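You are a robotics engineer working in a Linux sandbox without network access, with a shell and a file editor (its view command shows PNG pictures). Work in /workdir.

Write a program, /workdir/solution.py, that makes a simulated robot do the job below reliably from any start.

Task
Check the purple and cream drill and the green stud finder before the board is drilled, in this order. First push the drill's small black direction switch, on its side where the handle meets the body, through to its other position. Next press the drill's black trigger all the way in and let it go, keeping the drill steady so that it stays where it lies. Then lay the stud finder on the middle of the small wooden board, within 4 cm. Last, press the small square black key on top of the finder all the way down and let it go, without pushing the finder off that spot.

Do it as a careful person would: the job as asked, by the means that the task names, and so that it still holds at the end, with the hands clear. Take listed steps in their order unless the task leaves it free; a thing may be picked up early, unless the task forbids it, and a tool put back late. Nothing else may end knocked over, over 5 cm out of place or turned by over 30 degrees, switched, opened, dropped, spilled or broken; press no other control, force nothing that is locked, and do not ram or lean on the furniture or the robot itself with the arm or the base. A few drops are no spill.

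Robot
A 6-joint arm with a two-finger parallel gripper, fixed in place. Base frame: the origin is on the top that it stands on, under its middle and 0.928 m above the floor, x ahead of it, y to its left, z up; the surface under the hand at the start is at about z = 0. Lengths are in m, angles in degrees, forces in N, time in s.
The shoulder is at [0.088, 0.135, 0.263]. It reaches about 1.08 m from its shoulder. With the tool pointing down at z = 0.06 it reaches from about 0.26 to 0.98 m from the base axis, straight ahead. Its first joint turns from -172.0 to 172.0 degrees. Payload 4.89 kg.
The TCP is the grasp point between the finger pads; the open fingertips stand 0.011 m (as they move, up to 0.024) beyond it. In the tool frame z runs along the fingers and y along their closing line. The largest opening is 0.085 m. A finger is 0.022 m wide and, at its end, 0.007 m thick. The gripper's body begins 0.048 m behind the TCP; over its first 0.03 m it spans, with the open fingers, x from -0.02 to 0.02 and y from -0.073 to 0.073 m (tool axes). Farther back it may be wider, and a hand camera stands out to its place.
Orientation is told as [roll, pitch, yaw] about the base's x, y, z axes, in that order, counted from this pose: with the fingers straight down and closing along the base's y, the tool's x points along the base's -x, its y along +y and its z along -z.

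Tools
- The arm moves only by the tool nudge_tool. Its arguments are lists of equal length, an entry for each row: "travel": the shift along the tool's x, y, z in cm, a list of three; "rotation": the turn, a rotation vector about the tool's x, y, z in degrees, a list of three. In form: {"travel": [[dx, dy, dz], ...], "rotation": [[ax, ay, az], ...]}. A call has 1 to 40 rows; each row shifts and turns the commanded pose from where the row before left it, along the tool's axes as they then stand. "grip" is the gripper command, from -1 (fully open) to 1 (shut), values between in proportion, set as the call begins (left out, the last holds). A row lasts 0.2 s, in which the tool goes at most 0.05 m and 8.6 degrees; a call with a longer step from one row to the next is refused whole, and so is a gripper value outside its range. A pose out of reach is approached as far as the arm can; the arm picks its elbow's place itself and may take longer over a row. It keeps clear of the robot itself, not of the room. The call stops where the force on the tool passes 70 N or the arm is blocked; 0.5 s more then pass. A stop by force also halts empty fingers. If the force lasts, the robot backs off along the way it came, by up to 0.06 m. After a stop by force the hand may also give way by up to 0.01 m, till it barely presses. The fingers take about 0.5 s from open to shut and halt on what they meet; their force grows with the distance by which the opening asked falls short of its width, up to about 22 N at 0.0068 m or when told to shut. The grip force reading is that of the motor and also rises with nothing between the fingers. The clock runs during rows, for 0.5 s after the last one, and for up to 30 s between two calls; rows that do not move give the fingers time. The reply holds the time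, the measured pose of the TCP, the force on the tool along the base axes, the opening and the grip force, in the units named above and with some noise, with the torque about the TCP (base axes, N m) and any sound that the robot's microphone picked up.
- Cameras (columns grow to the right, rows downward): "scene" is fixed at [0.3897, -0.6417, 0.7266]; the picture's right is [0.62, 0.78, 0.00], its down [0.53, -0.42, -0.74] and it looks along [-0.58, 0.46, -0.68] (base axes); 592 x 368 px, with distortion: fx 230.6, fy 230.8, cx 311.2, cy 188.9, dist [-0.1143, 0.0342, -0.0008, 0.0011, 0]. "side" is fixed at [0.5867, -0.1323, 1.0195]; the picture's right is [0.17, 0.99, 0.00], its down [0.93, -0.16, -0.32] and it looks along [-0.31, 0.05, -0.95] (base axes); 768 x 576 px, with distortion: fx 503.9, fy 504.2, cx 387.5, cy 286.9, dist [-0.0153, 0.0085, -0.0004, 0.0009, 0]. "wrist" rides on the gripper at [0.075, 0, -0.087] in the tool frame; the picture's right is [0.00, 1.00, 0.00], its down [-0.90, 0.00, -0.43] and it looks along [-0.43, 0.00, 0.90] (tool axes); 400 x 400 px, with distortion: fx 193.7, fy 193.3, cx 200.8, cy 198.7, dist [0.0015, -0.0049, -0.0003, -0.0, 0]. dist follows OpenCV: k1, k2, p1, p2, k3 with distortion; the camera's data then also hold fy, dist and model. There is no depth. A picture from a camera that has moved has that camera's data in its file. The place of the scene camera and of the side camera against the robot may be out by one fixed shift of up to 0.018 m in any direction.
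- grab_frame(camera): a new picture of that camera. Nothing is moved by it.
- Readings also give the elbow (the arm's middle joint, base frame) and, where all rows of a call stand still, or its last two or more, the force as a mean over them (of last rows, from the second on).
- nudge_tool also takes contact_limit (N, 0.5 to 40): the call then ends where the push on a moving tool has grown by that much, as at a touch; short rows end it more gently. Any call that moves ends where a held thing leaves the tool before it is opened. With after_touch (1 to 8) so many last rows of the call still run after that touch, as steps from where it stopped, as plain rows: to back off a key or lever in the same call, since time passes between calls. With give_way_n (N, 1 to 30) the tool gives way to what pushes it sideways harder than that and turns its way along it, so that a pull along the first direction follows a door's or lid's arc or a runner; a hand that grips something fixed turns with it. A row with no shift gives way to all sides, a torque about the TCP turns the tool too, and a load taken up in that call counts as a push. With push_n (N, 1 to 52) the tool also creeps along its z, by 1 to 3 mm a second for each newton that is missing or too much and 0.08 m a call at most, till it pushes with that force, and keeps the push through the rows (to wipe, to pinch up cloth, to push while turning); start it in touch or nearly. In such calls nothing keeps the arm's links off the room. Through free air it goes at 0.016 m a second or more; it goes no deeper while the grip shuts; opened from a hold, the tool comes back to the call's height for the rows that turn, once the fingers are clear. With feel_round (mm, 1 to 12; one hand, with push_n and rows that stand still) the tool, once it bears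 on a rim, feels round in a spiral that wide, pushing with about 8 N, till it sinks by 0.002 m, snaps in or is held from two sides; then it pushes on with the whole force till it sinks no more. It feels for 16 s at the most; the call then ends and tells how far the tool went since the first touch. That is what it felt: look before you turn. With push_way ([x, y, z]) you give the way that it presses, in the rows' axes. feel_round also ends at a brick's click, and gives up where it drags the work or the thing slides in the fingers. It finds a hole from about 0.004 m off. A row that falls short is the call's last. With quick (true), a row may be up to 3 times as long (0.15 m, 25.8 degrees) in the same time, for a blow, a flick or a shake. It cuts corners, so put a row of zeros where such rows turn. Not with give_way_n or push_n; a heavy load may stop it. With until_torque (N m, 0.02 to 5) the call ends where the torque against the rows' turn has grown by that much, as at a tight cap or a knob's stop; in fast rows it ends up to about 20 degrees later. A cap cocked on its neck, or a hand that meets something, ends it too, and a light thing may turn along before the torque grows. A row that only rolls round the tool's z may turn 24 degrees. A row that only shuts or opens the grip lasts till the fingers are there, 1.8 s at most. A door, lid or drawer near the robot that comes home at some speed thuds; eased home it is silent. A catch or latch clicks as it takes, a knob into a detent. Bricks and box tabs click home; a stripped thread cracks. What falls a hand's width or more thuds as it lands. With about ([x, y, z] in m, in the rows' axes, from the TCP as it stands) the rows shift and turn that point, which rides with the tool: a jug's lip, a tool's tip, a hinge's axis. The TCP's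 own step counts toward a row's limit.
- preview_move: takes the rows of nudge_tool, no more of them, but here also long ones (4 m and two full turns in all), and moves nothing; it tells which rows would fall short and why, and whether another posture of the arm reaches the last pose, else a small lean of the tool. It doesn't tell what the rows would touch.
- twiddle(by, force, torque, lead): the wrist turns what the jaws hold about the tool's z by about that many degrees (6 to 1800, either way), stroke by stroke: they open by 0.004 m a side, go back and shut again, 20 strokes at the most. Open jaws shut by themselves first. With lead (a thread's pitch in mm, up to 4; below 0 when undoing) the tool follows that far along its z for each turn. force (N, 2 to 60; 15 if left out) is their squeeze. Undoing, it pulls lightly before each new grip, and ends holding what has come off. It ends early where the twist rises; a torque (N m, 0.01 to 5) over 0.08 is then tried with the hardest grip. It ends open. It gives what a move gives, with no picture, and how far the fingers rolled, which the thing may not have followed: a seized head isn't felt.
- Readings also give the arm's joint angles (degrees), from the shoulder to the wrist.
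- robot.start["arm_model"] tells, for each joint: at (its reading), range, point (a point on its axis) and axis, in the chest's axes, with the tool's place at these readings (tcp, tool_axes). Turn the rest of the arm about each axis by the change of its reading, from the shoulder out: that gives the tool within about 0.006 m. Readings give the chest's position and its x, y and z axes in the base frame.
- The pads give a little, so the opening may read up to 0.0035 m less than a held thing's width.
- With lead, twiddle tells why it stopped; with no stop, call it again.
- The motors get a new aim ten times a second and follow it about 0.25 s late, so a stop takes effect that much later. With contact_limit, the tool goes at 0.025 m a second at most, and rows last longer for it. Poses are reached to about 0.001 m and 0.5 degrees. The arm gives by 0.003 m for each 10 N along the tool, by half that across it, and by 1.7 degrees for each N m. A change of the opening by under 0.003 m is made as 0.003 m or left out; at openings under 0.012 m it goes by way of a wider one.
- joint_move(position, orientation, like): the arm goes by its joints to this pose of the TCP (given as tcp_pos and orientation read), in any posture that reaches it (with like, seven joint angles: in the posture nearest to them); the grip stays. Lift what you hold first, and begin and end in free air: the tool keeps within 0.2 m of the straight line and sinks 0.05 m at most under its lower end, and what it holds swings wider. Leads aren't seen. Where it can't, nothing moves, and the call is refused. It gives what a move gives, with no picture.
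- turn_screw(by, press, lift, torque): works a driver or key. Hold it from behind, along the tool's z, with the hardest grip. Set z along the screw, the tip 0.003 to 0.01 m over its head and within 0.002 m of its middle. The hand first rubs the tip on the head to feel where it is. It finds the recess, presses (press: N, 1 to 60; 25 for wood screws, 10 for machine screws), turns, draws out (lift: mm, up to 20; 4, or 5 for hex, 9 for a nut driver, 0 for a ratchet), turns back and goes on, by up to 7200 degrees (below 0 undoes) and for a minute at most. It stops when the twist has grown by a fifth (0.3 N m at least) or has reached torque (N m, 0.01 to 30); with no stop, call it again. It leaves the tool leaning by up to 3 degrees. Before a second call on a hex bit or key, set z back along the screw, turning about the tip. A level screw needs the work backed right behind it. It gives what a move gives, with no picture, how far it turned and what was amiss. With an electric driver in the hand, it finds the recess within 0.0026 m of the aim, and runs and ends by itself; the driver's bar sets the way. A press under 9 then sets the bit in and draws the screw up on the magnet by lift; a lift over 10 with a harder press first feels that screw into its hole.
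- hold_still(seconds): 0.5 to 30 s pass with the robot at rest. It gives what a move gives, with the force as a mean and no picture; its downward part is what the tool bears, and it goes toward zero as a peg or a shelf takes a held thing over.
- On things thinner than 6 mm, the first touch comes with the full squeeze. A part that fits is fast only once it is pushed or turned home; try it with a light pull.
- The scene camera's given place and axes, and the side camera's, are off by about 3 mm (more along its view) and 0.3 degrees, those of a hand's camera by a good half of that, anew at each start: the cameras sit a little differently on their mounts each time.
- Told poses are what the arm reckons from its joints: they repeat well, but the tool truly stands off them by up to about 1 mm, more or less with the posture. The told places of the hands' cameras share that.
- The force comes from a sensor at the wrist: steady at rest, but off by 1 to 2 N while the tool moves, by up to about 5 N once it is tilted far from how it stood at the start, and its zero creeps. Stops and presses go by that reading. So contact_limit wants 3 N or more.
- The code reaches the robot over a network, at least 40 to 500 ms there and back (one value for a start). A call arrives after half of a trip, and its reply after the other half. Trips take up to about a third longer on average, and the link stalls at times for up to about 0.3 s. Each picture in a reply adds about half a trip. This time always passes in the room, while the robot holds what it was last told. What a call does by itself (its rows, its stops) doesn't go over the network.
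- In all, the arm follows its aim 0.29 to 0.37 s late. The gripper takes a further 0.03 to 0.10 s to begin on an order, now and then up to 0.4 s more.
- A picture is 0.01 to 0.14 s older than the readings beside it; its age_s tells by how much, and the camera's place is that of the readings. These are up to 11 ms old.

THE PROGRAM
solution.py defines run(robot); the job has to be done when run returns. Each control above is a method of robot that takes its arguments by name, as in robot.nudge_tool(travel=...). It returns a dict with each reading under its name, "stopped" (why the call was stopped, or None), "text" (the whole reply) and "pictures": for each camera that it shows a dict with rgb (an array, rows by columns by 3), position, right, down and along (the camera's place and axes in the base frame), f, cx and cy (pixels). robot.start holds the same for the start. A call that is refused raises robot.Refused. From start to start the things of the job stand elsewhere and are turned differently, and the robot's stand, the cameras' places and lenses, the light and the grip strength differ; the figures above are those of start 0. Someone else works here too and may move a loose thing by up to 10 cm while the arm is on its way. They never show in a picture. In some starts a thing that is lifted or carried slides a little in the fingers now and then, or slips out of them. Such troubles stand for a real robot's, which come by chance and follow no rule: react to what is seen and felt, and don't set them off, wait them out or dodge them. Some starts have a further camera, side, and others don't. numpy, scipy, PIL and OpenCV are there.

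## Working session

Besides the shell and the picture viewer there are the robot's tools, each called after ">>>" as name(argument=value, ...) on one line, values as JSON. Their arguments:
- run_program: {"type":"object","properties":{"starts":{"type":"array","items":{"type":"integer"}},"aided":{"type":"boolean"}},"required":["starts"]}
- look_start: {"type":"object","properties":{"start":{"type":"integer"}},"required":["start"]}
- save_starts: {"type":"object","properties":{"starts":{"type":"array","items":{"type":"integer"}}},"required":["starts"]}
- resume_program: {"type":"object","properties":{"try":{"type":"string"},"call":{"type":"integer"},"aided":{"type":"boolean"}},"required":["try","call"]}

Start 0 reads:
time_s: 0.0
tcp_pos: [0.382, 0.0692, 0.3455]
orientation: [0.0, 0.0, 0.0]
force: [0.0, 0.0, 0.0]
ft_torque: [0.0, 0.0, 0.0]
opening: 0.0853
grip_force: 0.0
joint angles: [-11.9, -26.1, 0.0, 124.5, 98.4, 90.0, -11.9]
elbow: [-0.122, 0.045, 0.6449]
chest position: [0.0001, -0.0, 0.263]
chest axes: [[1.0, 0.0, 0.0], [0.0, 1.0, 0.0], [0.0, 0.0, 1.0]]
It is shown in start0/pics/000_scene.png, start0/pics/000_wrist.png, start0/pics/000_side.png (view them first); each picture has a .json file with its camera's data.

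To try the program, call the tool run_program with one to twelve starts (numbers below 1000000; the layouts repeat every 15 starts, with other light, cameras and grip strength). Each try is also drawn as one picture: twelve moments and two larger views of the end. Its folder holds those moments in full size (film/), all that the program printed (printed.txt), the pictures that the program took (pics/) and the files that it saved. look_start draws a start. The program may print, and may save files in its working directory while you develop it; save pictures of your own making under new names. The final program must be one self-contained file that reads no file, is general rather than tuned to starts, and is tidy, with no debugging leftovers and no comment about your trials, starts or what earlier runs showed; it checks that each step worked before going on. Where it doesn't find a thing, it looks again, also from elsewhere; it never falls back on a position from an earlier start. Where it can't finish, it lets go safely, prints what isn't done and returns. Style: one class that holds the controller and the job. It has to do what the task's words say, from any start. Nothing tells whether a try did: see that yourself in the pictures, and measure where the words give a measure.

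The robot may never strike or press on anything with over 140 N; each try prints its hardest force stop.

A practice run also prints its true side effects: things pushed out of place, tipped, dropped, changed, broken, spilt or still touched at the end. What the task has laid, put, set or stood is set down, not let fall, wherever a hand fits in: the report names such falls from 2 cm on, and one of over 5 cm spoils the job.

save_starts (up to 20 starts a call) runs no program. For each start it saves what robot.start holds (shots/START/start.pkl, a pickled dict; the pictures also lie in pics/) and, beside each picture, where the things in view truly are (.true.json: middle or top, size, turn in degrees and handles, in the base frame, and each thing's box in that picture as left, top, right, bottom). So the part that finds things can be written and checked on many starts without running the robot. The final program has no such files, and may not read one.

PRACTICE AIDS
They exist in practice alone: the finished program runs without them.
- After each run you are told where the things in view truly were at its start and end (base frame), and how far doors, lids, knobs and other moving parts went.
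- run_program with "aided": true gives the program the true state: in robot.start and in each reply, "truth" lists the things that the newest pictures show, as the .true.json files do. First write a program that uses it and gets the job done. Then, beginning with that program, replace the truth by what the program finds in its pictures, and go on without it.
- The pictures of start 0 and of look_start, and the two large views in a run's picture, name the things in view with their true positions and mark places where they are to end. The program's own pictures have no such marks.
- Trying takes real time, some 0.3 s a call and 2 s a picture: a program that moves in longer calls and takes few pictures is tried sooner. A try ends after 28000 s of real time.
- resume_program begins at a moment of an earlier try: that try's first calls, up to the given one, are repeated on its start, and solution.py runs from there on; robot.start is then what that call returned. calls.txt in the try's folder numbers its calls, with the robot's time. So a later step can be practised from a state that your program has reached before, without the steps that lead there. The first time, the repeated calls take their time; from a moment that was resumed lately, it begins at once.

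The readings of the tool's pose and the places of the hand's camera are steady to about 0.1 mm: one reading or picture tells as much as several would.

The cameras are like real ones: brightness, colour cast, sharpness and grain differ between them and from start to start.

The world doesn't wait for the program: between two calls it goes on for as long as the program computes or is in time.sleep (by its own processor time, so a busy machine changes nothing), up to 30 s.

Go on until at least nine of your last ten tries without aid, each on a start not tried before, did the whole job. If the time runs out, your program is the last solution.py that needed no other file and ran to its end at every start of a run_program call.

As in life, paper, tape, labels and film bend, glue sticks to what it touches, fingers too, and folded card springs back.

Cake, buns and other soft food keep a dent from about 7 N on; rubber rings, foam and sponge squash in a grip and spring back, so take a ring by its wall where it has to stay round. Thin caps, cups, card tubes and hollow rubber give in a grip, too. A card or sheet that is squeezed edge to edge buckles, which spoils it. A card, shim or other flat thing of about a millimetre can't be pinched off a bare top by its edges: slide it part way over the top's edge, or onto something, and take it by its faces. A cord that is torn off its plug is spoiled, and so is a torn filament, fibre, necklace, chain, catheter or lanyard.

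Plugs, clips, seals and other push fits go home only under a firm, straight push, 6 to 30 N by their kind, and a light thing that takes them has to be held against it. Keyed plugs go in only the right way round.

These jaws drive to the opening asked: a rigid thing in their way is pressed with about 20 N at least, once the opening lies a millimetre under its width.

```bash
cd /workdir; ls -laR . | head -50; cat start0/pics/*.json; nproc; free -g; python3 -c "import cv2, numpy, scipy; print(cv2.__version__, numpy.__version__, scipy.__version__)"; pip list 2>/dev/null
```

```text
.:
total 16
drwxr-xr-x  4 agent agent 4096 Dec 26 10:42 .
drwxr-xr-x 22 root  root  4096 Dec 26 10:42 ..
drwxr-xr-x  2 agent agent 4096 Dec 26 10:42 pics
drwxr-xr-x  3 agent agent 4096 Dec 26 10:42 start0

./pics:
total 8
drwxr-xr-x 2 agent agent 4096 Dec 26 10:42 .
drwxr-xr-x 4 agent agent 4096 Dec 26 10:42 ..

./start0:
total 12
drwxr-xr-x 3 agent agent 4096 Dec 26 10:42 .
drwxr-xr-x 4 agent agent 4096 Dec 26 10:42 ..
drwxr-xr-x 2 agent agent 4096 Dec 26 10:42 pics

./start0/pics:
total 1192
drwxr-xr-x 2 agent agent   4096 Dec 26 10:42 .
drwxr-xr-x 3 agent agent   4096 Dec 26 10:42 ..
-rw-r--r-- 1 agent agent    277 Jan  1  1970 000_scene.json
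-rw-r--r-- 1 agent agent 346353 Jan  1  1970 000_scene.png
-rw-r--r-- 1 agent agent    276 Jan  1  1970 000_side.json
-rw-r--r-- 1 agent agent 633169 Jan  1  1970 000_side.png
-rw-r--r-- 1 agent agent    270 Jan  1  1970 000_wrist.json
-rw-r--r-- 1 agent agent 217032 Jan  1  1970 000_wrist.png
{"position": [0.3897, -0.6417, 0.7266], "right": [0.6238, 0.7816, 0.0], "down": [0.5277, -0.4212, -0.7376], "along": [-0.5765, 0.4601, -0.6752], "f": 230.6, "cx": 311.2, "cy": 188.9, "fy": 230.8, "dist": [-0.1143, 0.0342, -0.0008, 0.0011, 0], "model": "radial", "age_s": 0.035}{"position": [0.5867, -0.1323, 1.0195], "right": [0.1689, 0.9856, 0.0], "down": [0.9345, -0.1601, -0.318], "along": [-0.3134, 0.0537, -0.9481], "f": 503.9, "cx": 387.5, "cy": 286.9, "fy": 504.2, "dist": [-0.0153, 0.0085, -0.0004, 0.0009, 0], "model": "radial", "age_s": 0.027}{"position": [0.3077, 0.0697, 0.4327], "right": [0.0005, 1.0, 0.0], "down": [0.9026, -0.0004, 0.4304], "along": [0.4304, -0.0002, -0.9026], "f": 193.7, "cx": 200.8, "cy": 198.7, "fy": 193.3, "dist": [0.0015, -0.0049, -0.0003, -0.0, 0], "model": "radial", "age_s": 0.037}2
               total        used        free      shared  buff/cache   available
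Mem:               3           0           3           0           0           3
Swap:              0           0           0
4.12.0 2.3.5 1.16.1
```

View /workdir/start0/pics/000_scene.png

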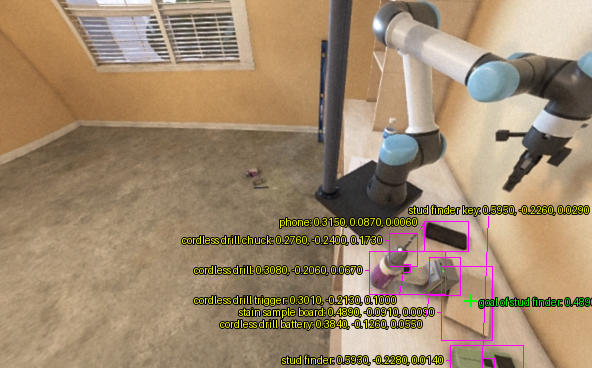

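View /workdir/start0/pics/000_wrist.png

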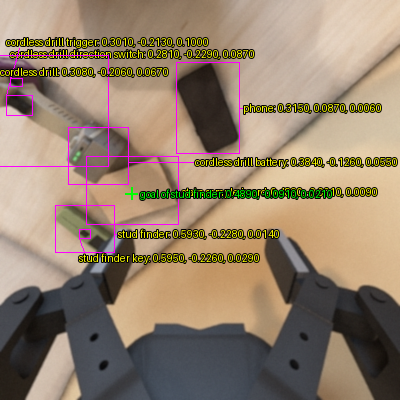

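View /workdir/start0/pics/000_side.png

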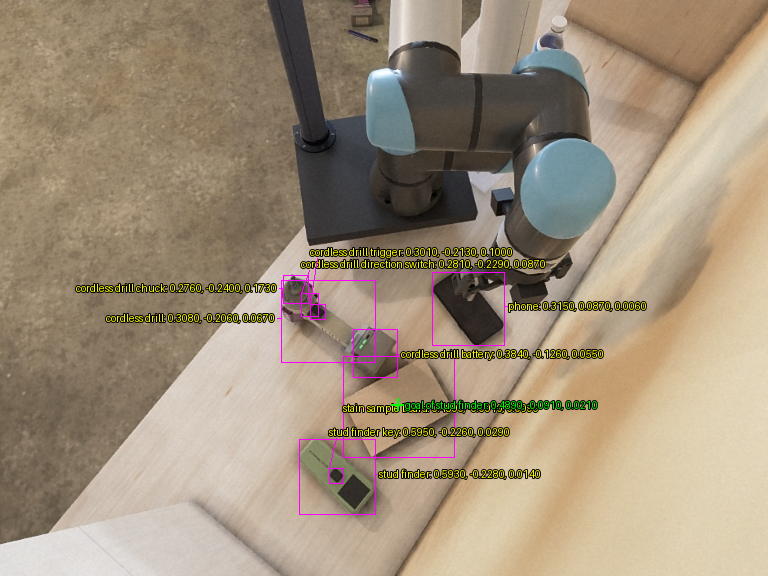

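>>> save_starts(starts=[0,1,2,3,4,5,6,7,8,9,10,11,12,13,14,15,16,17,18,19])

```text
shots/0: start.pkl, pics/000_scene.true.json, pics/000_wrist.true.json, pics/000_side.true.json
shots/1: start.pkl, pics/000_scene.true.json, pics/000_wrist.true.json, pics/000_side.true.json
shots/2: start.pkl, pics/000_scene.true.json, pics/000_wrist.true.json, pics/000_side.true.json
shots/3: start.pkl, pics/000_scene.true.json, pics/000_wrist.true.json, pics/000_side.true.json
shots/4: start.pkl, pics/000_scene.true.json, pics/000_wrist.true.json, pics/000_side.true.json
shots/5: start.pkl, pics/000_scene.true.json, pics/000_wrist.true.json, pics/000_side.true.json
shots/6: start.pkl, pics/000_scene.true.json, pics/000_wrist.true.json, pics/000_side.true.json
shots/7: start.pkl, pics/000_scene.true.json, pics/000_wrist.true.json, pics/000_side.true.json
shots/8: start.pkl, pics/000_scene.true.json, pics/000_wrist.true.json, pics/000_side.true.json
shots/9: start.pkl, pics/000_scene.true.json, pics/000_wrist.true.json, pics/000_side.true.json
shots/10: start.pkl, pics/000_scene.true.json, pics/000_wrist.true.json, pics/000_side.true.json
shots/11: start.pkl, pics/000_scene.true.json, pics/000_wrist.true.json, pics/000_side.true.json
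shots/12: start.pkl, pics/000_scene.true.json, pics/000_wrist.true.json, pics/000_side.true.json
shots/13: start.pkl, pics/000_scene.true.json, pics/000_wrist.true.json, pics/000_side.true.json
shots/14: start.pkl, pics/000_scene.true.json, pics/000_wrist.true.json, pics/000_side.true.json
shots/15: start.pkl, pics/000_scene.true.json, pics/000_wrist.true.json, pics/000_side.true.json
shots/16: start.pkl, pics/000_scene.true.json, pics/000_wrist.true.json, pics/000_side.true.json
shots/17: start.pkl, pics/000_scene.true.json, pics/000_wrist.true.json, pics/000_side.true.json
shots/18: start.pkl, pics/000_scene.true.json, pics/000_wrist.true.json, pics/000_side.true.json
shots/19: start.pkl, pics/000_scene.true.json, pics/000_wrist.true.json, pics/000_side.true.json
```

```bash
cd /workdir; ls shots/0 shots/0/pics; cat shots/0/pics/000_side.true.json; echo; python3 -c "
import pickle
d=pickle.load(open('shots/0/start.pkl','rb'))
for k,v in d.items():
    if k=='pictures':
        for c,p in v.items(): print(c,{a:(b if a!='rgb' else b.shape) for a,b in p.items()})
    else: print(k,v)
"
```

```text
shots/0:
pics
start.pkl

shots/0/pics:
000_scene.json
000_scene.png
000_scene.true.json
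000_side.json
000_side.png
000_side.true.json
000_wrist.json
000_wrist.png
000_wrist.true.json
{"time_s": 0.0, "things": [{"name": "cordless drill direction switch", "centre": [0.281, -0.229, 0.087], "handles": [[0.263, -0.212, 0.087]], "moves": "slides", "axis": [-0.73, 0.69, 0.0], "now": 0.004, "shut_open": [-0.004, 0.004], "box": [301, 293, 318, 316]}, {"name": "cordless drill trigger", "centre": [0.301, -0.213, 0.1], "handles": [[0.302, -0.212, 0.106]], "moves": "slides", "axis": [-0.11, -0.12, -0.99], "now": -0.0, "shut_open": [0.0, 0.008], "box": [310, 304, 325, 319]}, {"name": "stud finder", "centre": [0.593, -0.228, 0.014], "size": [0.15, 0.065, 0.028], "yaw": 40.0, "tilt": 0, "foot_top_z": [0.0, 0.028], "box": [299, 439, 375, 514]}, {"name": "stain sample board", "centre": [0.489, -0.091, 0.009], "size": [0.18, 0.12, 0.018], "yaw": 109.0, "tilt": 0, "foot_top_z": [0.0, 0.018], "box": [343, 356, 454, 457]}, {"name": "stud finder key", "centre": [0.595, -0.226, 0.029], "handles": [[0.595, -0.226, 0.032]], "moves": "slides", "axis": [0.0, 0.0, -1.0], "now": -0.0, "shut_open": [0.0, 0.003], "box": [329, 468, 343, 483]}, {"name": "phone", "centre": [0.315, 0.087, 0.006], "size": [0.078, 0.154, 0.013], "yaw": -65.0, "tilt": 0, "foot_top_z": [0.0, 0.013], "box": [432, 272, 504, 345]}, {"name": "cordless drill battery", "centre": [0.384, -0.126, 0.055], "size": [0.072, 0.057, 0.104], "yaw": 137.0, "tilt": 9, "foot_top_z": [-0.001, 0.111], "box": [353, 329, 397, 377]}, {"name": "cordless drill chuck", "centre": [0.276, -0.24, 0.173], "moves": "turns", "axis": [0.11, 0.12, 0.99], "pivot": [0.276, -0.24, 0.169], "now": -0.0, "shut_open": [0.0, 360.0], "box": [283, 275, 308, 303]}, {"name": "cordless drill", "centre": [0.308, -0.206, 0.067], "size": [0.072, 0.189, 0.148], "yaw":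 137.0, "tilt": 9, "foot_top_z": [-0.022, 0.155], "box": [281, 280, 375, 362]}]}
stopped None
text time_s: 0.0
tcp_pos: [0.382, 0.0692, 0.3455]
orientation: [0.0, 0.0, 0.0]
force: [0.0, 0.0, 0.0]
ft_torque: [0.0, 0.0, 0.0]
opening: 0.0853
grip_force: 0.0
joint angles: [-11.9, -26.1, 0.0, 124.5, 98.4, 90.0, -11.9]
elbow: [-0.122, 0.045, 0.6449]
chest position: [0.0001, -0.0, 0.263]
chest axes: [[1.0, 0.0, 0.0], [0.0, 1.0, 0.0], [0.0, 0.0, 1.0]]
time_s 0.0
tcp_pos [0.382, 0.0692, 0.3455]
orientation [0.0, 0.0, 0.0]
force [0.0, 0.0, 0.0]
ft_torque [0.0, 0.0, 0.0]
opening 0.0853
grip_force 0.0
joint angles [-11.9, -26.1, 0.0, 124.5, 98.4, 90.0, -11.9]
elbow [-0.122, 0.045, 0.6449]
chest position [0.0001, -0.0, 0.263]
chest axes [[1.0, 0.0, 0.0], [0.0, 1.0, 0.0], [0.0, 0.0, 1.0]]
scene {'position': array([ 0.3897, -0.6417,  0.7266]), 'right': array([0.6238, 0.7816, 0.    ]), 'down': array([ 0.5277, -0.4212, -0.7376]), 'along': array([-0.5765,  0.4601, -0.6752]), 'f': 230.6, 'cx': 311.2, 'cy': 188.9, 'fy': 230.8, 'dist': array([-0.1143,  0.0342, -0.0008,  0.0011,  0.    ]), 'model': 'radial', 'age_s': 0.035, 'rgb': (368, 592, 3)}
wrist {'position': array([0.3077, 0.0697, 0.4327]), 'right': array([5.e-04, 1.e+00, 0.e+00]), 'down': array([ 9.026e-01, -4.000e-04,  4.304e-01]), 'along': array([ 4.304e-01, -2.000e-04, -9.026e-01]), 'f': 193.7, 'cx': 200.8, 'cy': 198.7, 'fy': 193.3, 'dist': array([ 0.0015, -0.0049, -0.0003, -0.    ,  0.    ]), 'model': 'radial', 'age_s': 0.037, 'rgb': (400, 400, 3)}
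side {'position': array([ 0.5867, -0.1323,  1.0195]), 'right': array([0.1689, 0.9856, 0.    ]), 'down': array([ 0.9345, -0.1601, -0.318 ]), 'along': array([-0.3134,  0.0537, -0.9481]), 'f': 503.9, 'cx': 387.5, 'cy': 286.9, 'fy': 504.2, 'dist': array([-0.0153,  0.0085, -0.0004,  0.0009,  0.    ]), 'model': 'radial', 'age_s': 0.027, 'rgb': (576, 768, 3)}
arm_model {'at': [-11.87, -26.13, 0.0, 124.51, 98.4, 89.99, -11.88], 'range': [[-170.0, 170.0], [-95.0, 112.0], [0.0, 0.0], [2.0, 164.0], [-66.0, 273.0], [-170.0, 170.0], [-175.0, 175.0]], 'point': [[0.06, 0.0, 0.0], [0.0884, 0.135, 0.0], [0.0884, 0.135, 0.0], [-0.1217, 0.0453, 0.3816], [0.2578, -0.0344, 0.3245], [0.2839, 0.0899, 0.3245], [0.3818, 0.0693, 0.2245]], 'axis': [[0.0, 0.0, 1.0], [0.2057, 0.9786, 0.0], [0.0, 0.0, 0.0], [0.2057, 0.9786, 0.0], [-0.2057, -0.9786, 0.0], [-0.9786, 0.2057, -0.0004], [0.0004, 0.0, -1.0]], 'slides': [False, False, False, False, False, False, False], 'tcp': [0.3819, 0.0693, 0.0825], 'tool_axes': [[-1.0, -0.0002, -0.0004], [-0.0002, 1.0, 0.0], [0.0004, 0.0, -1.0]]}
```

```bash
cd /workdir; cat > summ.py <<'E'
import json,glob,pickle,sys
for s in range(20):
    T={}
    for f in glob.glob(f'shots/{s}/pics/*.true.json'):
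        for t in json.load(open(f))['things']: T[t['name']]=t
    d=pickle.load(open(f'shots/{s}/start.pkl','rb'))
    print('==',s,d['tcp_pos'],d['orientation'],list(d['pictures']),[ (c,p['rgb'].shape[:2],p['f'],p['position'].round(2).tolist()) for c,p in d['pictures'].items()])
    for n,t in sorted(T.items()):
        print('   ',n,{k:v for k,v in t.items() if k not in('name','box','moves','shut_open','pivot')})
E
python3 summ.py
```

```text
== 0 [0.382, 0.0692, 0.3455] [0.0, 0.0, 0.0] ['scene', 'wrist', 'side'] [('scene', (368, 592), 230.6, [0.39, -0.64, 0.73]), ('wrist', (400, 400), 193.7, [0.31, 0.07, 0.43]), ('side', (576, 768), 503.9, [0.59, -0.13, 1.02])]
    cordless drill {'centre': [0.308, -0.206, 0.067], 'size': [0.072, 0.189, 0.148], 'yaw': 137.0, 'tilt': 9, 'foot_top_z': [-0.022, 0.155]}
    cordless drill battery {'centre': [0.384, -0.126, 0.055], 'size': [0.072, 0.057, 0.104], 'yaw': 137.0, 'tilt': 9, 'foot_top_z': [-0.001, 0.111]}
    cordless drill chuck {'centre': [0.276, -0.24, 0.173], 'axis': [0.11, 0.12, 0.99], 'now': -0.0}
    cordless drill direction switch {'centre': [0.281, -0.229, 0.087], 'handles': [[0.263, -0.212, 0.087]], 'axis': [-0.73, 0.69, 0.0], 'now': 0.004}
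    cordless drill trigger {'centre': [0.301, -0.213, 0.1], 'handles': [[0.302, -0.212, 0.106]], 'axis': [-0.11, -0.12, -0.99], 'now': -0.0}
    phone {'centre': [0.315, 0.087, 0.006], 'size': [0.078, 0.154, 0.013], 'yaw': -65.0, 'tilt': 0, 'foot_top_z': [0.0, 0.013]}
    stain sample board {'centre': [0.489, -0.091, 0.009], 'size': [0.18, 0.12, 0.018], 'yaw': 109.0, 'tilt': 0, 'foot_top_z': [0.0, 0.018]}
    stud finder {'centre': [0.593, -0.228, 0.014], 'size': [0.15, 0.065, 0.028], 'yaw': 40.0, 'tilt': 0, 'foot_top_z': [0.0, 0.028]}
    stud finder key {'centre': [0.595, -0.226, 0.029], 'handles': [[0.595, -0.226, 0.032]], 'axis': [0.0, 0.0, -1.0], 'now': -0.0}
== 1 [0.3751, -0.4845, 0.3453] [0.0, 0.0, 0.0] ['scene', 'wrist', 'side'] [('scene', (368, 592), 299.0, [0.06, -0.64, 0.57]), ('wrist', (400, 400), 193.7, [0.3, -0.49, 0.43]), ('side', (576, 768), 762.7, [0.5, -0.06, 1.12])]
    cordless drill {'centre': [0.308, -0.206, 0.067], 'size': [0.072, 0.189, 0.148], 'yaw': 137.0, 'tilt': 9, 'foot_top_z': [-0.022, 0.155]}
    cordless drill chuck {'centre': [0.276, -0.24, 0.173], 'axis': [0.11, 0.12, 0.99], 'now': -0.0}
    cordless drill direction switch {'centre': [0.281, -0.229, 0.087], 'handles': [[0.263, -0.212, 0.087]], 'axis': [-0.73, 0.69, 0.0], 'now': 0.004}
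    cordless drill trigger {'centre': [0.301, -0.213, 0.1], 'handles': [[0.302, -0.212, 0.106]], 'axis': [-0.11, -0.12, -0.99], 'now': -0.0}
    stain sample board {'centre': [0.685, -0.257, 0.009], 'size': [0.18, 0.12, 0.018], 'yaw': 61.0, 'tilt': 0, 'foot_top_z': [0.0, 0.018]}
    stud finder {'centre': [0.53, -0.405, 0.014], 'size': [0.15, 0.065, 0.028], 'yaw': 63.0, 'tilt': 0, 'foot_top_z': [0.0, 0.028]}
    stud finder key {'centre': [0.531, -0.402, 0.029], 'handles': [[0.531, -0.402, 0.032]], 'axis': [0.0, 0.0, -1.0], 'now': -0.0}
== 2 [0.5209, -0.0895, 0.4337] [0.0, 0.0, 0.0] ['scene', 'wrist', 'side'] [('scene', (368, 592), 260.9, [0.4, -0.64, 0.72]), ('wrist', (400, 400), 193.7, [0.45, -0.09, 0.52]), ('side', (576, 768), 598.9, [0.72, -0.3, 1.05])]
    cordless drill {'centre': [0.308, -0.205, 0.067], 'size': [0.072, 0.189, 0.148], 'yaw': 137.0, 'tilt': 9, 'foot_top_z': [-0.022, 0.155]}
    cordless drill battery {'centre': [0.384, -0.126, 0.055], 'size': [0.072, 0.057, 0.104], 'yaw': 137.0, 'tilt': 9, 'foot_top_z': [-0.001, 0.111]}
    cordless drill chuck {'centre': [0.276, -0.24, 0.173], 'axis': [0.11, 0.12, 0.99], 'now': -0.0}
    cordless drill trigger {'centre': [0.301, -0.213, 0.1], 'handles': [[0.302, -0.212, 0.106]], 'axis': [-0.11, -0.12, -0.99], 'now': -0.0}
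    stain sample board {'centre': [0.621, -0.309, 0.009], 'size': [0.18, 0.12, 0.018], 'yaw': 161.0, 'tilt': 0, 'foot_top_z': [0.0, 0.018]}
    stud finder {'centre': [0.46, -0.515, 0.014], 'size': [0.15, 0.065, 0.028], 'yaw': -30.0, 'tilt': 0, 'foot_top_z': [0.0, 0.028]}
    stud finder key {'centre': [0.462, -0.516, 0.029], 'handles': [[0.462, -0.516, 0.032]], 'axis': [0.0, 0.0, -1.0], 'now': -0.0}
== 3 [0.5078, -0.2122, 0.4209] [-0.1, 0.0, 0.1] ['scene', 'wrist', 'side'] [('scene', (368, 592), 244.5, [0.4, -0.64, 0.57]), ('wrist', (400, 400), 193.7, [0.43, -0.21, 0.51]), ('side', (576, 768), 719.7, [0.38, -0.44, 1.1])]
    cordless drill {'centre': [0.308, -0.205, 0.067], 'size': [0.072, 0.189, 0.148], 'yaw': 137.0, 'tilt': 9, 'foot_top_z': [-0.022, 0.155]}
    cordless drill battery {'centre': [0.384, -0.126, 0.055], 'size': [0.072, 0.057, 0.104], 'yaw': 137.0, 'tilt': 9, 'foot_top_z': [-0.001, 0.111]}
    cordless drill chuck {'centre': [0.276, -0.24, 0.173], 'axis': [0.11, 0.12, 0.99], 'now': -0.0}
    cordless drill direction switch {'centre': [0.281, -0.228, 0.087], 'handles': [[0.263, -0.212, 0.087]], 'axis': [-0.73, 0.69, 0.0], 'now': 0.004}
    cordless drill trigger {'centre': [0.301, -0.213, 0.1], 'handles': [[0.302, -0.212, 0.106]], 'axis': [-0.11, -0.12, -0.99], 'now': -0.0}
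    stain sample board {'centre': [0.678, -0.236, 0.009], 'size': [0.18, 0.12, 0.018], 'yaw': -15.0, 'tilt': 0, 'foot_top_z': [0.0, 0.018]}
    stud finder {'centre': [0.441, -0.452, 0.014], 'size': [0.15, 0.065, 0.028], 'yaw': -86.0, 'tilt': 0, 'foot_top_z': [0.0, 0.028]}
    stud finder key {'centre': [0.441, -0.455, 0.029], 'handles': [[0.441, -0.455, 0.032]], 'axis': [0.0, 0.0, -1.0], 'now': -0.0}
== 4 [0.3784, -0.2477, 0.3458] [0.0, 0.0, 0.1] ['scene', 'wrist', 'side'] [('scene', (368, 592), 293.2, [0.41, -0.64, 0.57]), ('wrist', (400, 400), 193.7, [0.3, -0.25, 0.43]), ('side', (576, 768), 762.7, [0.44, -0.56, 1.06])]
    cordless drill {'centre': [0.308, -0.205, 0.067], 'size': [0.072, 0.189, 0.148], 'yaw': 137.0, 'tilt': 9, 'foot_top_z': [-0.022, 0.155]}
    cordless drill battery {'centre': [0.384, -0.126, 0.055], 'size': [0.072, 0.057, 0.104], 'yaw': 137.0, 'tilt': 9, 'foot_top_z': [-0.001, 0.111]}
    cordless drill chuck {'centre': [0.276, -0.24, 0.173], 'axis': [0.11, 0.12, 0.99], 'now': -0.0}
    cordless drill trigger {'centre': [0.301, -0.213, 0.1], 'handles': [[0.302, -0.212, 0.106]], 'axis': [-0.11, -0.12, -0.99], 'now': -0.0}
    stain sample board {'centre': [0.664, -0.279, 0.009], 'size': [0.18, 0.12, 0.018], 'yaw': 70.0, 'tilt': 0, 'foot_top_z': [0.0, 0.018]}
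    stud finder {'centre': [0.443, -0.529, 0.014], 'size': [0.15, 0.065, 0.028], 'yaw': 148.0, 'tilt': 0, 'foot_top_z': [0.0, 0.028]}
    stud finder key {'centre': [0.44, -0.527, 0.029], 'handles': [[0.44, -0.527, 0.032]], 'axis': [0.0, 0.0, -1.0], 'now': -0.0}
== 5 [0.2583, -0.415, 0.3935] [0.0, 0.0, 0.0] ['scene', 'wrist', 'side'] [('scene', (368, 592), 279.7, [0.39, -0.64, 0.72]), ('wrist', (400, 400), 193.7, [0.18, -0.41, 0.48]), ('side', (576, 768), 624.7, [0.46, -0.28, 1.06])]
    cordless drill {'centre': [0.308, -0.206, 0.067], 'size': [0.072, 0.189, 0.148], 'yaw': 137.0, 'tilt': 9, 'foot_top_z': [-0.022, 0.155]}
    cordless drill chuck {'centre': [0.276, -0.24, 0.173], 'axis': [0.11, 0.12, 0.99], 'now': -0.0}
    cordless drill trigger {'centre': [0.301, -0.213, 0.1], 'handles': [[0.302, -0.212, 0.106]], 'axis': [-0.11, -0.12, -0.99], 'now': -0.0}
    stain sample board {'centre': [0.462, -0.298, 0.009], 'size': [0.18, 0.12, 0.018], 'yaw': 41.0, 'tilt': 0, 'foot_top_z': [0.0, 0.018]}
    stud finder {'centre': [0.503, -0.477, 0.014], 'size': [0.15, 0.065, 0.028], 'yaw': 129.0, 'tilt': 0, 'foot_top_z': [0.0, 0.028]}
    stud finder key {'centre': [0.502, -0.474, 0.029], 'handles': [[0.502, -0.474, 0.032]], 'axis': [0.0, 0.0, -1.0], 'now': -0.0}
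== 6 [0.3995, -0.1774, 0.3943] [-0.1, 0.1, 0.0] ['scene', 'wrist', 'side'] [('scene', (368, 592), 230.6, [0.4, -0.64, 0.57]), ('wrist', (400, 400), 193.7, [0.32, -0.18, 0.48]), ('side', (576, 768), 661.7, [0.32, -0.38, 1.1])]
    cordless drill {'centre': [0.308, -0.205, 0.067], 'size': [0.072, 0.189, 0.148], 'yaw': 137.0, 'tilt': 9, 'foot_top_z': [-0.022, 0.155]}
    cordless drill battery {'centre': [0.384, -0.126, 0.055], 'size': [0.072, 0.057, 0.104], 'yaw': 137.0, 'tilt': 9, 'foot_top_z': [-0.001, 0.111]}
    cordless drill chuck {'centre': [0.276, -0.24, 0.173], 'axis': [0.11, 0.12, 0.99], 'now': -0.0}
    cordless drill direction switch {'centre': [0.281, -0.228, 0.087], 'handles': [[0.263, -0.212, 0.087]], 'axis': [-0.73, 0.69, 0.0], 'now': 0.004}
    cordless drill trigger {'centre': [0.301, -0.213, 0.1], 'handles': [[0.302, -0.212, 0.106]], 'axis': [-0.11, -0.12, -0.99], 'now': -0.0}
    stain sample board {'centre': [0.726, -0.27, 0.009], 'size': [0.18, 0.12, 0.018], 'yaw': -140.0, 'tilt': 0, 'foot_top_z': [0.0, 0.018]}
    stud finder {'centre': [0.488, -0.293, 0.014], 'size': [0.15, 0.065, 0.028], 'yaw': 131.0, 'tilt': 0, 'foot_top_z': [0.0, 0.028]}
    stud finder key {'centre': [0.486, -0.29, 0.029], 'handles': [[0.486, -0.29, 0.032]], 'axis': [0.0, 0.0, -1.0], 'now': -0.0}
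== 7 [0.3439, -0.311, 0.4012] [-0.2, -0.1, 0.1] ['scene', 'wrist', 'side'] [('scene', (368, 592), 230.6, [0.41, -0.64, 0.57]), ('wrist', (400, 400), 193.7, [0.27, -0.31, 0.49]), ('side', (576, 768), 607.8, [0.64, -0.22, 1.02])]
    cordless drill {'centre': [0.308, -0.205, 0.067], 'size': [0.072, 0.189, 0.148], 'yaw': 137.0, 'tilt': 9, 'foot_top_z': [-0.022, 0.155]}
    cordless drill battery {'centre': [0.384, -0.126, 0.055], 'size': [0.072, 0.057, 0.104], 'yaw': 137.0, 'tilt': 9, 'foot_top_z': [-0.001, 0.111]}
    cordless drill chuck {'centre': [0.276, -0.24, 0.173], 'axis': [0.11, 0.12, 0.99], 'now': -0.0}
    cordless drill direction switch {'centre': [0.281, -0.228, 0.087], 'handles': [[0.263, -0.212, 0.087]], 'axis': [-0.73, 0.69, 0.0], 'now': 0.004}
    cordless drill trigger {'centre': [0.301, -0.213, 0.1], 'handles': [[0.302, -0.212, 0.106]], 'axis': [-0.11, -0.12, -0.99], 'now': -0.0}
    stain sample board {'centre': [0.516, -0.308, 0.009], 'size': [0.18, 0.12, 0.018], 'yaw': 157.0, 'tilt': 0, 'foot_top_z': [0.0, 0.018]}
    stud finder {'centre': [0.433, -0.532, 0.014], 'size': [0.15, 0.065, 0.028], 'yaw': -46.0, 'tilt': 0, 'foot_top_z': [0.0, 0.028]}
    stud finder key {'centre': [0.435, -0.534, 0.029], 'handles': [[0.435, -0.534, 0.032]], 'axis': [0.0, 0.0, -1.0], 'now': -0.0}
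== 8 [0.1897, -0.4679, 0.3603] [0.0, 0.0, 0.0] ['scene', 'wrist', 'side'] [('scene', (368, 592), 325.4, [0.4, -0.64, 0.56]), ('wrist', (400, 400), 193.7, [0.12, -0.47, 0.45]), ('side', (576, 768), 642.3, [0.51, -0.48, 1.04])]
    cordless drill {'centre': [0.308, -0.206, 0.067], 'size': [0.072, 0.189, 0.148], 'yaw': 137.0, 'tilt': 9, 'foot_top_z': [-0.022, 0.155]}
    cordless drill chuck {'centre': [0.276, -0.24, 0.173], 'axis': [0.11, 0.12, 0.99], 'now': -0.0}
    cordless drill trigger {'centre': [0.301, -0.213, 0.1], 'handles': [[0.302, -0.212, 0.106]], 'axis': [-0.11, -0.12, -0.99], 'now': -0.0}
    stain sample board {'centre': [0.573, -0.142, 0.009], 'size': [0.18, 0.12, 0.018], 'yaw': 13.0, 'tilt': 0, 'foot_top_z': [0.0, 0.018]}
    stud finder {'centre': [0.392, -0.442, 0.014], 'size': [0.15, 0.065, 0.028], 'yaw': 73.0, 'tilt': 0, 'foot_top_z': [0.0, 0.028]}
    stud finder key {'centre': [0.393, -0.439, 0.029], 'handles': [[0.393, -0.439, 0.032]], 'axis': [0.0, 0.0, -1.0], 'now': -0.0}
== 9 [0.5252, -0.322, 0.3765] [0.0, -0.1, 0.1] ['scene', 'wrist', 'side'] [('scene', (368, 592), 259.4, [0.39, -0.49, 0.72]), ('wrist', (400, 400), 193.7, [0.45, -0.32, 0.46]), ('side', (576, 768), 644.5, [0.43, -0.1, 1.05])]
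    cordless drill {'centre': [0.308, -0.206, 0.067], 'size': [0.072, 0.189, 0.148], 'yaw': 137.0, 'tilt': 9, 'foot_top_z': [-0.022, 0.155]}
    cordless drill battery {'centre': [0.384, -0.126, 0.055], 'size': [0.072, 0.057, 0.104], 'yaw': 137.0, 'tilt': 9, 'foot_top_z': [-0.001, 0.111]}
    cordless drill chuck {'centre': [0.276, -0.24, 0.173], 'axis': [0.11, 0.12, 0.99], 'now': -0.0}
    cordless drill direction switch {'centre': [0.281, -0.229, 0.087], 'handles': [[0.263, -0.212, 0.087]], 'axis': [-0.73, 0.69, 0.0], 'now': 0.004}
    cordless drill trigger {'centre': [0.301, -0.213, 0.1], 'handles': [[0.302, -0.212, 0.106]], 'axis': [-0.11, -0.12, -0.99], 'now': -0.0}
    stain sample board {'centre': [0.528, -0.193, 0.009], 'size': [0.18, 0.12, 0.018], 'yaw': 49.0, 'tilt': 0, 'foot_top_z': [0.0, 0.018]}
    stud finder {'centre': [0.338, -0.392, 0.014], 'size': [0.15, 0.065, 0.028], 'yaw': 53.0, 'tilt': 0, 'foot_top_z': [0.0, 0.028]}
    stud finder key {'centre': [0.34, -0.389, 0.029], 'handles': [[0.34, -0.389, 0.032]], 'axis': [0.0, 0.0, -1.0], 'now': -0.0}
== 10 [0.1295, -0.5976, 0.4214] [0.0, 0.0, 0.0] ['scene', 'wrist', 'side'] [('scene', (368, 592), 300.8, [0.39, -0.64, 0.72]), ('wrist', (400, 400), 193.7, [0.05, -0.6, 0.51]), ('side', (576, 768), 762.7, [0.35, 0.07, 1.09])]
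    cordless drill direction switch {'centre': [0.281, -0.228, 0.087], 'handles': [[0.263, -0.212, 0.087]], 'axis': [-0.73, 0.69, 0.0], 'now': 0.004}
    cordless drill trigger {'centre': [0.301, -0.213, 0.1], 'handles': [[0.302, -0.212, 0.106]], 'axis': [-0.11, -0.12, -0.99], 'now': -0.0}
    stain sample board {'centre': [0.577, -0.247, 0.009], 'size': [0.18, 0.12, 0.018], 'yaw': 107.0, 'tilt': 0, 'foot_top_z': [0.0, 0.018]}
    stud finder {'centre': [0.39, -0.445, 0.014], 'size': [0.15, 0.065, 0.028], 'yaw': 8.0, 'tilt': 0, 'foot_top_z': [0.0, 0.028]}
    stud finder key {'centre': [0.393, -0.444, 0.029], 'handles': [[0.393, -0.444, 0.032]], 'axis': [0.0, 0.0, -1.0], 'now': -0.0}
== 11 [0.0548, -0.4794, 0.3453] [0.0, 0.0, 0.0] ['scene', 'wrist', 'side'] [('scene', (368, 592), 252.1, [0.39, -0.65, 0.72]), ('wrist', (400, 400), 193.7, [-0.02, -0.48, 0.43]), ('side', (576, 768), 551.8, [0.48, -0.29, 1.07])]
    cordless drill chuck {'centre': [0.276, -0.24, 0.173], 'axis': [0.11, 0.12, 0.99], 'now': -0.0}
    cordless drill trigger {'centre': [0.301, -0.213, 0.1], 'handles': [[0.302, -0.212, 0.106]], 'axis': [-0.11, -0.12, -0.99], 'now': -0.0}
    stain sample board {'centre': [0.484, -0.261, 0.009], 'size': [0.18, 0.12, 0.018], 'yaw': -99.0, 'tilt': 0, 'foot_top_z': [0.0, 0.018]}
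    stud finder {'centre': [0.421, -0.44, 0.014], 'size': [0.15, 0.065, 0.028], 'yaw': -41.0, 'tilt': 0, 'foot_top_z': [0.0, 0.028]}
    stud finder key {'centre': [0.424, -0.442, 0.029], 'handles': [[0.424, -0.442, 0.032]], 'axis': [0.0, 0.0, -1.0], 'now': -0.0}
== 12 [0.3202, -0.3529, 0.4239] [-0.2, 0.1, 0.1] ['scene', 'wrist', 'side'] [('scene', (368, 592), 279.0, [0.4, -0.64, 0.57]), ('wrist', (400, 400), 193.7, [0.25, -0.35, 0.51]), ('side', (576, 768), 667.6, [0.53, -0.08, 1.05])]
    cordless drill {'centre': [0.308, -0.205, 0.067], 'size': [0.072, 0.189, 0.148], 'yaw': 137.0, 'tilt': 9, 'foot_top_z': [-0.022, 0.155]}
    cordless drill battery {'centre': [0.384, -0.126, 0.055], 'size': [0.072, 0.057, 0.104], 'yaw': 137.0, 'tilt': 9, 'foot_top_z': [-0.001, 0.111]}
    cordless drill chuck {'centre': [0.276, -0.24, 0.173], 'axis': [0.11, 0.12, 0.99], 'now': -0.0}
    cordless drill direction switch {'centre': [0.281, -0.228, 0.087], 'handles': [[0.263, -0.212, 0.087]], 'axis': [-0.73, 0.69, 0.0], 'now': 0.004}
    cordless drill trigger {'centre': [0.301, -0.213, 0.1], 'handles': [[0.302, -0.212, 0.106]], 'axis': [-0.11, -0.12, -0.99], 'now': -0.0}
    stain sample board {'centre': [0.538, -0.307, 0.009], 'size': [0.18, 0.12, 0.018], 'yaw': -164.0, 'tilt': 0, 'foot_top_z': [0.0, 0.018]}
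    stud finder {'centre': [0.367, -0.435, 0.014], 'size': [0.15, 0.065, 0.028], 'yaw': 44.0, 'tilt': 0, 'foot_top_z': [0.0, 0.028]}
    stud finder key {'centre': [0.369, -0.433, 0.029], 'handles': [[0.369, -0.433, 0.032]], 'axis': [0.0, 0.0, -1.0], 'now': -0.0}
== 13 [0.3296, -0.5053, 0.4415] [0.0, 0.0, 0.0] ['scene', 'wrist', 'side'] [('scene', (368, 592), 245.0, [0.23, -0.64, 0.57]), ('wrist', (400, 400), 193.7, [0.26, -0.5, 0.53]), ('side', (576, 768), 762.7, [0.53, -0.11, 1.03])]
    cordless drill chuck {'centre': [0.276, -0.24, 0.173], 'axis': [0.11, 0.12, 0.99], 'now': -0.0}
    cordless drill direction switch {'centre': [0.281, -0.228, 0.087], 'handles': [[0.263, -0.212, 0.087]], 'axis': [-0.73, 0.69, 0.0], 'now': 0.004}
    cordless drill trigger {'centre': [0.301, -0.213, 0.1], 'handles': [[0.302, -0.212, 0.106]], 'axis': [-0.11, -0.12, -0.99], 'now': -0.0}
    stain sample board {'centre': [0.477, -0.23, 0.009], 'size': [0.18, 0.12, 0.018], 'yaw': 40.0, 'tilt': 0, 'foot_top_z': [0.0, 0.018]}
    stud finder {'centre': [0.453, -0.504, 0.014], 'size': [0.15, 0.065, 0.028], 'yaw': 8.0, 'tilt': 0, 'foot_top_z': [0.0, 0.028]}
    stud finder key {'centre': [0.456, -0.504, 0.029], 'handles': [[0.456, -0.504, 0.032]], 'axis': [0.0, 0.0, -1.0], 'now': -0.0}
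== 14 [0.5673, -0.2425, 0.3502] [0.0, 0.1, 0.1] ['scene', 'wrist', 'side'] [('scene', (368, 592), 285.4, [0.4, -0.64, 0.57]), ('wrist', (400, 400), 193.7, [0.49, -0.24, 0.44]), ('side', (576, 768), 762.7, [0.29, 0.08, 1.08])]
    cordless drill {'centre': [0.308, -0.205, 0.067], 'size': [0.072, 0.189, 0.148], 'yaw': 137.0, 'tilt': 9, 'foot_top_z': [-0.022, 0.155]}
    cordless drill battery {'centre': [0.384, -0.126, 0.055], 'size': [0.072, 0.057, 0.104], 'yaw': 137.0, 'tilt': 9, 'foot_top_z': [-0.001, 0.111]}
    cordless drill chuck {'centre': [0.276, -0.24, 0.173], 'axis': [0.11, 0.12, 0.99], 'now': -0.0}
    cordless drill direction switch {'centre': [0.281, -0.228, 0.087], 'handles': [[0.263, -0.212, 0.087]], 'axis': [-0.73, 0.69, 0.0], 'now': 0.004}
    cordless drill trigger {'centre': [0.301, -0.213, 0.1], 'handles': [[0.302, -0.212, 0.106]], 'axis': [-0.11, -0.12, -0.99], 'now': -0.0}
    stain sample board {'centre': [0.687, -0.195, 0.009], 'size': [0.18, 0.12, 0.018], 'yaw': 116.0, 'tilt': 0, 'foot_top_z': [0.0, 0.018]}
    stud finder {'centre': [0.559, -0.365, 0.014], 'size': [0.15, 0.065, 0.028], 'yaw': 144.0, 'tilt': 0, 'foot_top_z': [0.0, 0.028]}
    stud finder key {'centre': [0.557, -0.364, 0.029], 'handles': [[0.557, -0.364, 0.032]], 'axis': [0.0, 0.0, -1.0], 'now': -0.0}
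== 15 [0.4347, -0.2521, 0.3757] [0.0, 0.0, 0.0] ['scene', 'wrist', 'side'] [('scene', (368, 592), 332.3, [0.41, -0.64, 0.57]), ('wrist', (400, 400), 193.7, [0.36, -0.25, 0.46]), ('side', (576, 768), 762.7, [0.26, 0.06, 1.02])]
    cordless drill {'centre': [0.308, -0.206, 0.067], 'size': [0.072, 0.189, 0.148], 'yaw': 137.0, 'tilt': 9, 'foot_top_z': [-0.022, 0.155]}
    cordless drill battery {'centre': [0.384, -0.126, 0.055], 'size': [0.072, 0.057, 0.104], 'yaw': 137.0, 'tilt': 9, 'foot_top_z': [-0.001, 0.111]}
    cordless drill chuck {'centre': [0.276, -0.24, 0.173], 'axis': [0.11, 0.12, 0.99], 'now': -0.0}
    cordless drill direction switch {'centre': [0.281, -0.229, 0.087], 'handles': [[0.263, -0.212, 0.087]], 'axis': [-0.73, 0.69, 0.0], 'now': 0.004}
    cordless drill trigger {'centre': [0.301, -0.213, 0.1], 'handles': [[0.302, -0.212, 0.106]], 'axis': [-0.11, -0.12, -0.99], 'now': -0.0}
    stain sample board {'centre': [0.489, -0.091, 0.009], 'size': [0.18, 0.12, 0.018], 'yaw': 109.0, 'tilt': 0, 'foot_top_z': [0.0, 0.018]}
    stud finder {'centre': [0.593, -0.228, 0.014], 'size': [0.15, 0.065, 0.028], 'yaw': 40.0, 'tilt': 0, 'foot_top_z': [0.0, 0.028]}
    stud finder key {'centre': [0.595, -0.226, 0.029], 'handles': [[0.595, -0.226, 0.032]], 'axis': [0.0, 0.0, -1.0], 'now': -0.0}
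== 16 [0.6147, -0.1198, 0.4299] [0.0, 0.0, 0.0] ['scene', 'wrist', 'side'] [('scene', (368, 592), 280.5, [0.41, -0.64, 0.57]), ('wrist', (400, 400), 193.7, [0.54, -0.12, 0.52]), ('side', (576, 768), 735.4, [0.4, -0.4, 1.09])]
    cordless drill battery {'centre': [0.384, -0.126, 0.055], 'size': [0.072, 0.057, 0.104], 'yaw': 137.0, 'tilt': 9, 'foot_top_z': [-0.001, 0.111]}
    cordless drill chuck {'centre': [0.276, -0.24, 0.173], 'axis': [0.11, 0.12, 0.99], 'now': -0.0}
    cordless drill trigger {'centre': [0.301, -0.213, 0.1], 'handles': [[0.302, -0.212, 0.106]], 'axis': [-0.11, -0.12, -0.99], 'now': -0.0}
    stain sample board {'centre': [0.685, -0.256, 0.009], 'size': [0.18, 0.12, 0.018], 'yaw': 62.0, 'tilt': 0, 'foot_top_z': [0.0, 0.018]}
    stud finder {'centre': [0.53, -0.405, 0.014], 'size': [0.15, 0.065, 0.028], 'yaw': 63.0, 'tilt': 0, 'foot_top_z': [0.0, 0.028]}
    stud finder key {'centre': [0.531, -0.402, 0.029], 'handles': [[0.531, -0.402, 0.032]], 'axis': [0.0, 0.0, -1.0], 'now': -0.0}
== 17 [0.6173, -0.13, 0.3994] [0.0, 0.0, 0.0] ['scene', 'wrist', 'side'] [('scene', (368, 592), 230.6, [0.4, -0.64, 0.57]), ('wrist', (400, 400), 193.7, [0.54, -0.13, 0.49]), ('side', (576, 768), 599.5, [0.42, -0.42, 1.08])]
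    cordless drill battery {'centre': [0.384, -0.126, 0.055], 'size': [0.072, 0.057, 0.104], 'yaw': 137.0, 'tilt': 9, 'foot_top_z': [-0.001, 0.111]}
    cordless drill chuck {'centre': [0.276, -0.24, 0.173], 'axis': [0.11, 0.12, 0.99], 'now': -0.0}
    cordless drill trigger {'centre': [0.301, -0.213, 0.1], 'handles': [[0.302, -0.212, 0.106]], 'axis': [-0.11, -0.12, -0.99], 'now': -0.0}
    stain sample board {'centre': [0.621, -0.309, 0.009], 'size': [0.18, 0.12, 0.018], 'yaw': 161.0, 'tilt': 0, 'foot_top_z': [0.0, 0.018]}
    stud finder {'centre': [0.46, -0.515, 0.014], 'size': [0.15, 0.065, 0.028], 'yaw': -30.0, 'tilt': 0, 'foot_top_z': [0.0, 0.028]}
    stud finder key {'centre': [0.462, -0.516, 0.029], 'handles': [[0.462, -0.516, 0.032]], 'axis': [0.0, 0.0, -1.0], 'now': -0.0}
== 18 [0.3355, -0.3286, 0.4429] [-0.1, 0.0, 0.1] ['scene', 'wrist', 'side'] [('scene', (368, 592), 230.6, [0.4, -0.64, 0.57]), ('wrist', (400, 400), 193.7, [0.26, -0.33, 0.53]), ('side', (576, 768), 762.7, [0.46, -0.06, 1.13])]
    cordless drill {'centre': [0.308, -0.205, 0.067], 'size': [0.072, 0.189, 0.148], 'yaw': 137.0, 'tilt': 9, 'foot_top_z': [-0.022, 0.155]}
    cordless drill battery {'centre': [0.384, -0.126, 0.055], 'size': [0.072, 0.057, 0.104], 'yaw': 137.0, 'tilt': 9, 'foot_top_z': [-0.001, 0.111]}
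    cordless drill chuck {'centre': [0.276, -0.24, 0.173], 'axis': [0.11, 0.12, 0.99], 'now': -0.0}
    cordless drill direction switch {'centre': [0.281, -0.228, 0.087], 'handles': [[0.263, -0.212, 0.087]], 'axis': [-0.73, 0.69, 0.0], 'now': 0.004}
    cordless drill trigger {'centre': [0.301, -0.213, 0.1], 'handles': [[0.302, -0.212, 0.106]], 'axis': [-0.11, -0.12, -0.99], 'now': -0.0}
    stain sample board {'centre': [0.678, -0.236, 0.009], 'size': [0.18, 0.12, 0.018], 'yaw': -15.0, 'tilt': 0, 'foot_top_z': [0.0, 0.018]}
    stud finder {'centre': [0.441, -0.452, 0.014], 'size': [0.15, 0.065, 0.028], 'yaw': -86.0, 'tilt': 0, 'foot_top_z': [0.0, 0.028]}
    stud finder key {'centre': [0.441, -0.455, 0.029], 'handles': [[0.441, -0.455, 0.032]], 'axis': [0.0, 0.0, -1.0], 'now': -0.0}
== 19 [0.4448, -0.006, 0.4229] [-0.1, -0.1, 0.1] ['scene', 'wrist', 'side'] [('scene', (368, 592), 230.6, [0.41, -0.64, 0.57]), ('wrist', (400, 400), 193.7, [0.37, -0.01, 0.51]), ('side', (576, 768), 530.0, [0.4, -0.35, 1.12])]
    cordless drill {'centre': [0.308, -0.205, 0.067], 'size': [0.072, 0.189, 0.148], 'yaw': 137.0, 'tilt': 9, 'foot_top_z': [-0.022, 0.155]}
    cordless drill battery {'centre': [0.384, -0.126, 0.055], 'size': [0.072, 0.057, 0.104], 'yaw': 137.0, 'tilt': 9, 'foot_top_z': [-0.001, 0.111]}
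    cordless drill chuck {'centre': [0.276, -0.24, 0.173], 'axis': [0.11, 0.12, 0.99], 'now': -0.0}
    cordless drill direction switch {'centre': [0.281, -0.228, 0.087], 'handles': [[0.263, -0.212, 0.087]], 'axis': [-0.73, 0.69, 0.0], 'now': 0.004}
    cordless drill trigger {'centre': [0.301, -0.213, 0.1], 'handles': [[0.302, -0.212, 0.106]], 'axis': [-0.11, -0.12, -0.99], 'now': -0.0}
    phone {'centre': [0.364, 0.137, 0.006], 'size': [0.078, 0.154, 0.013], 'yaw': -65.0, 'tilt': 0, 'foot_top_z': [0.0, 0.013]}
    stain sample board {'centre': [0.664, -0.279, 0.009], 'size': [0.18, 0.12, 0.018], 'yaw': 70.0, 'tilt': 0, 'foot_top_z': [0.0, 0.018]}
    stud finder {'centre': [0.443, -0.529, 0.014], 'size': [0.15, 0.065, 0.028], 'yaw': 148.0, 'tilt': 0, 'foot_top_z': [0.0, 0.028]}
    stud finder key {'centre': [0.44, -0.527, 0.029], 'handles': [[0.44, -0.527, 0.032]], 'axis': [0.0, 0.0, -1.0], 'now': -0.0}
```

```bash
cd /workdir; mkdir -p v; python3 -c "
import cv2,numpy as np
for cam,sz in (('scene',(480,320)),('wrist',(380,380)),('side',(480,360))):
    ims=[]
    for s in range(20):
        im=cv2.imread(f'shots/{s}/pics/000_{cam}.png')
        im=cv2.resize(im,sz,interpolation=cv2.INTER_AREA)
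        cv2.putText(im,str(s),(5,20),0,0.7,(0,0,255),2)
        ims.append(im)
    rows=[np.hstack(ims[i:i+4]) for i in range(0,16,4)]
    cv2.imwrite(f'v/all_{cam}.png',np.vstack(rows))
"
```

```text
(no output)
```

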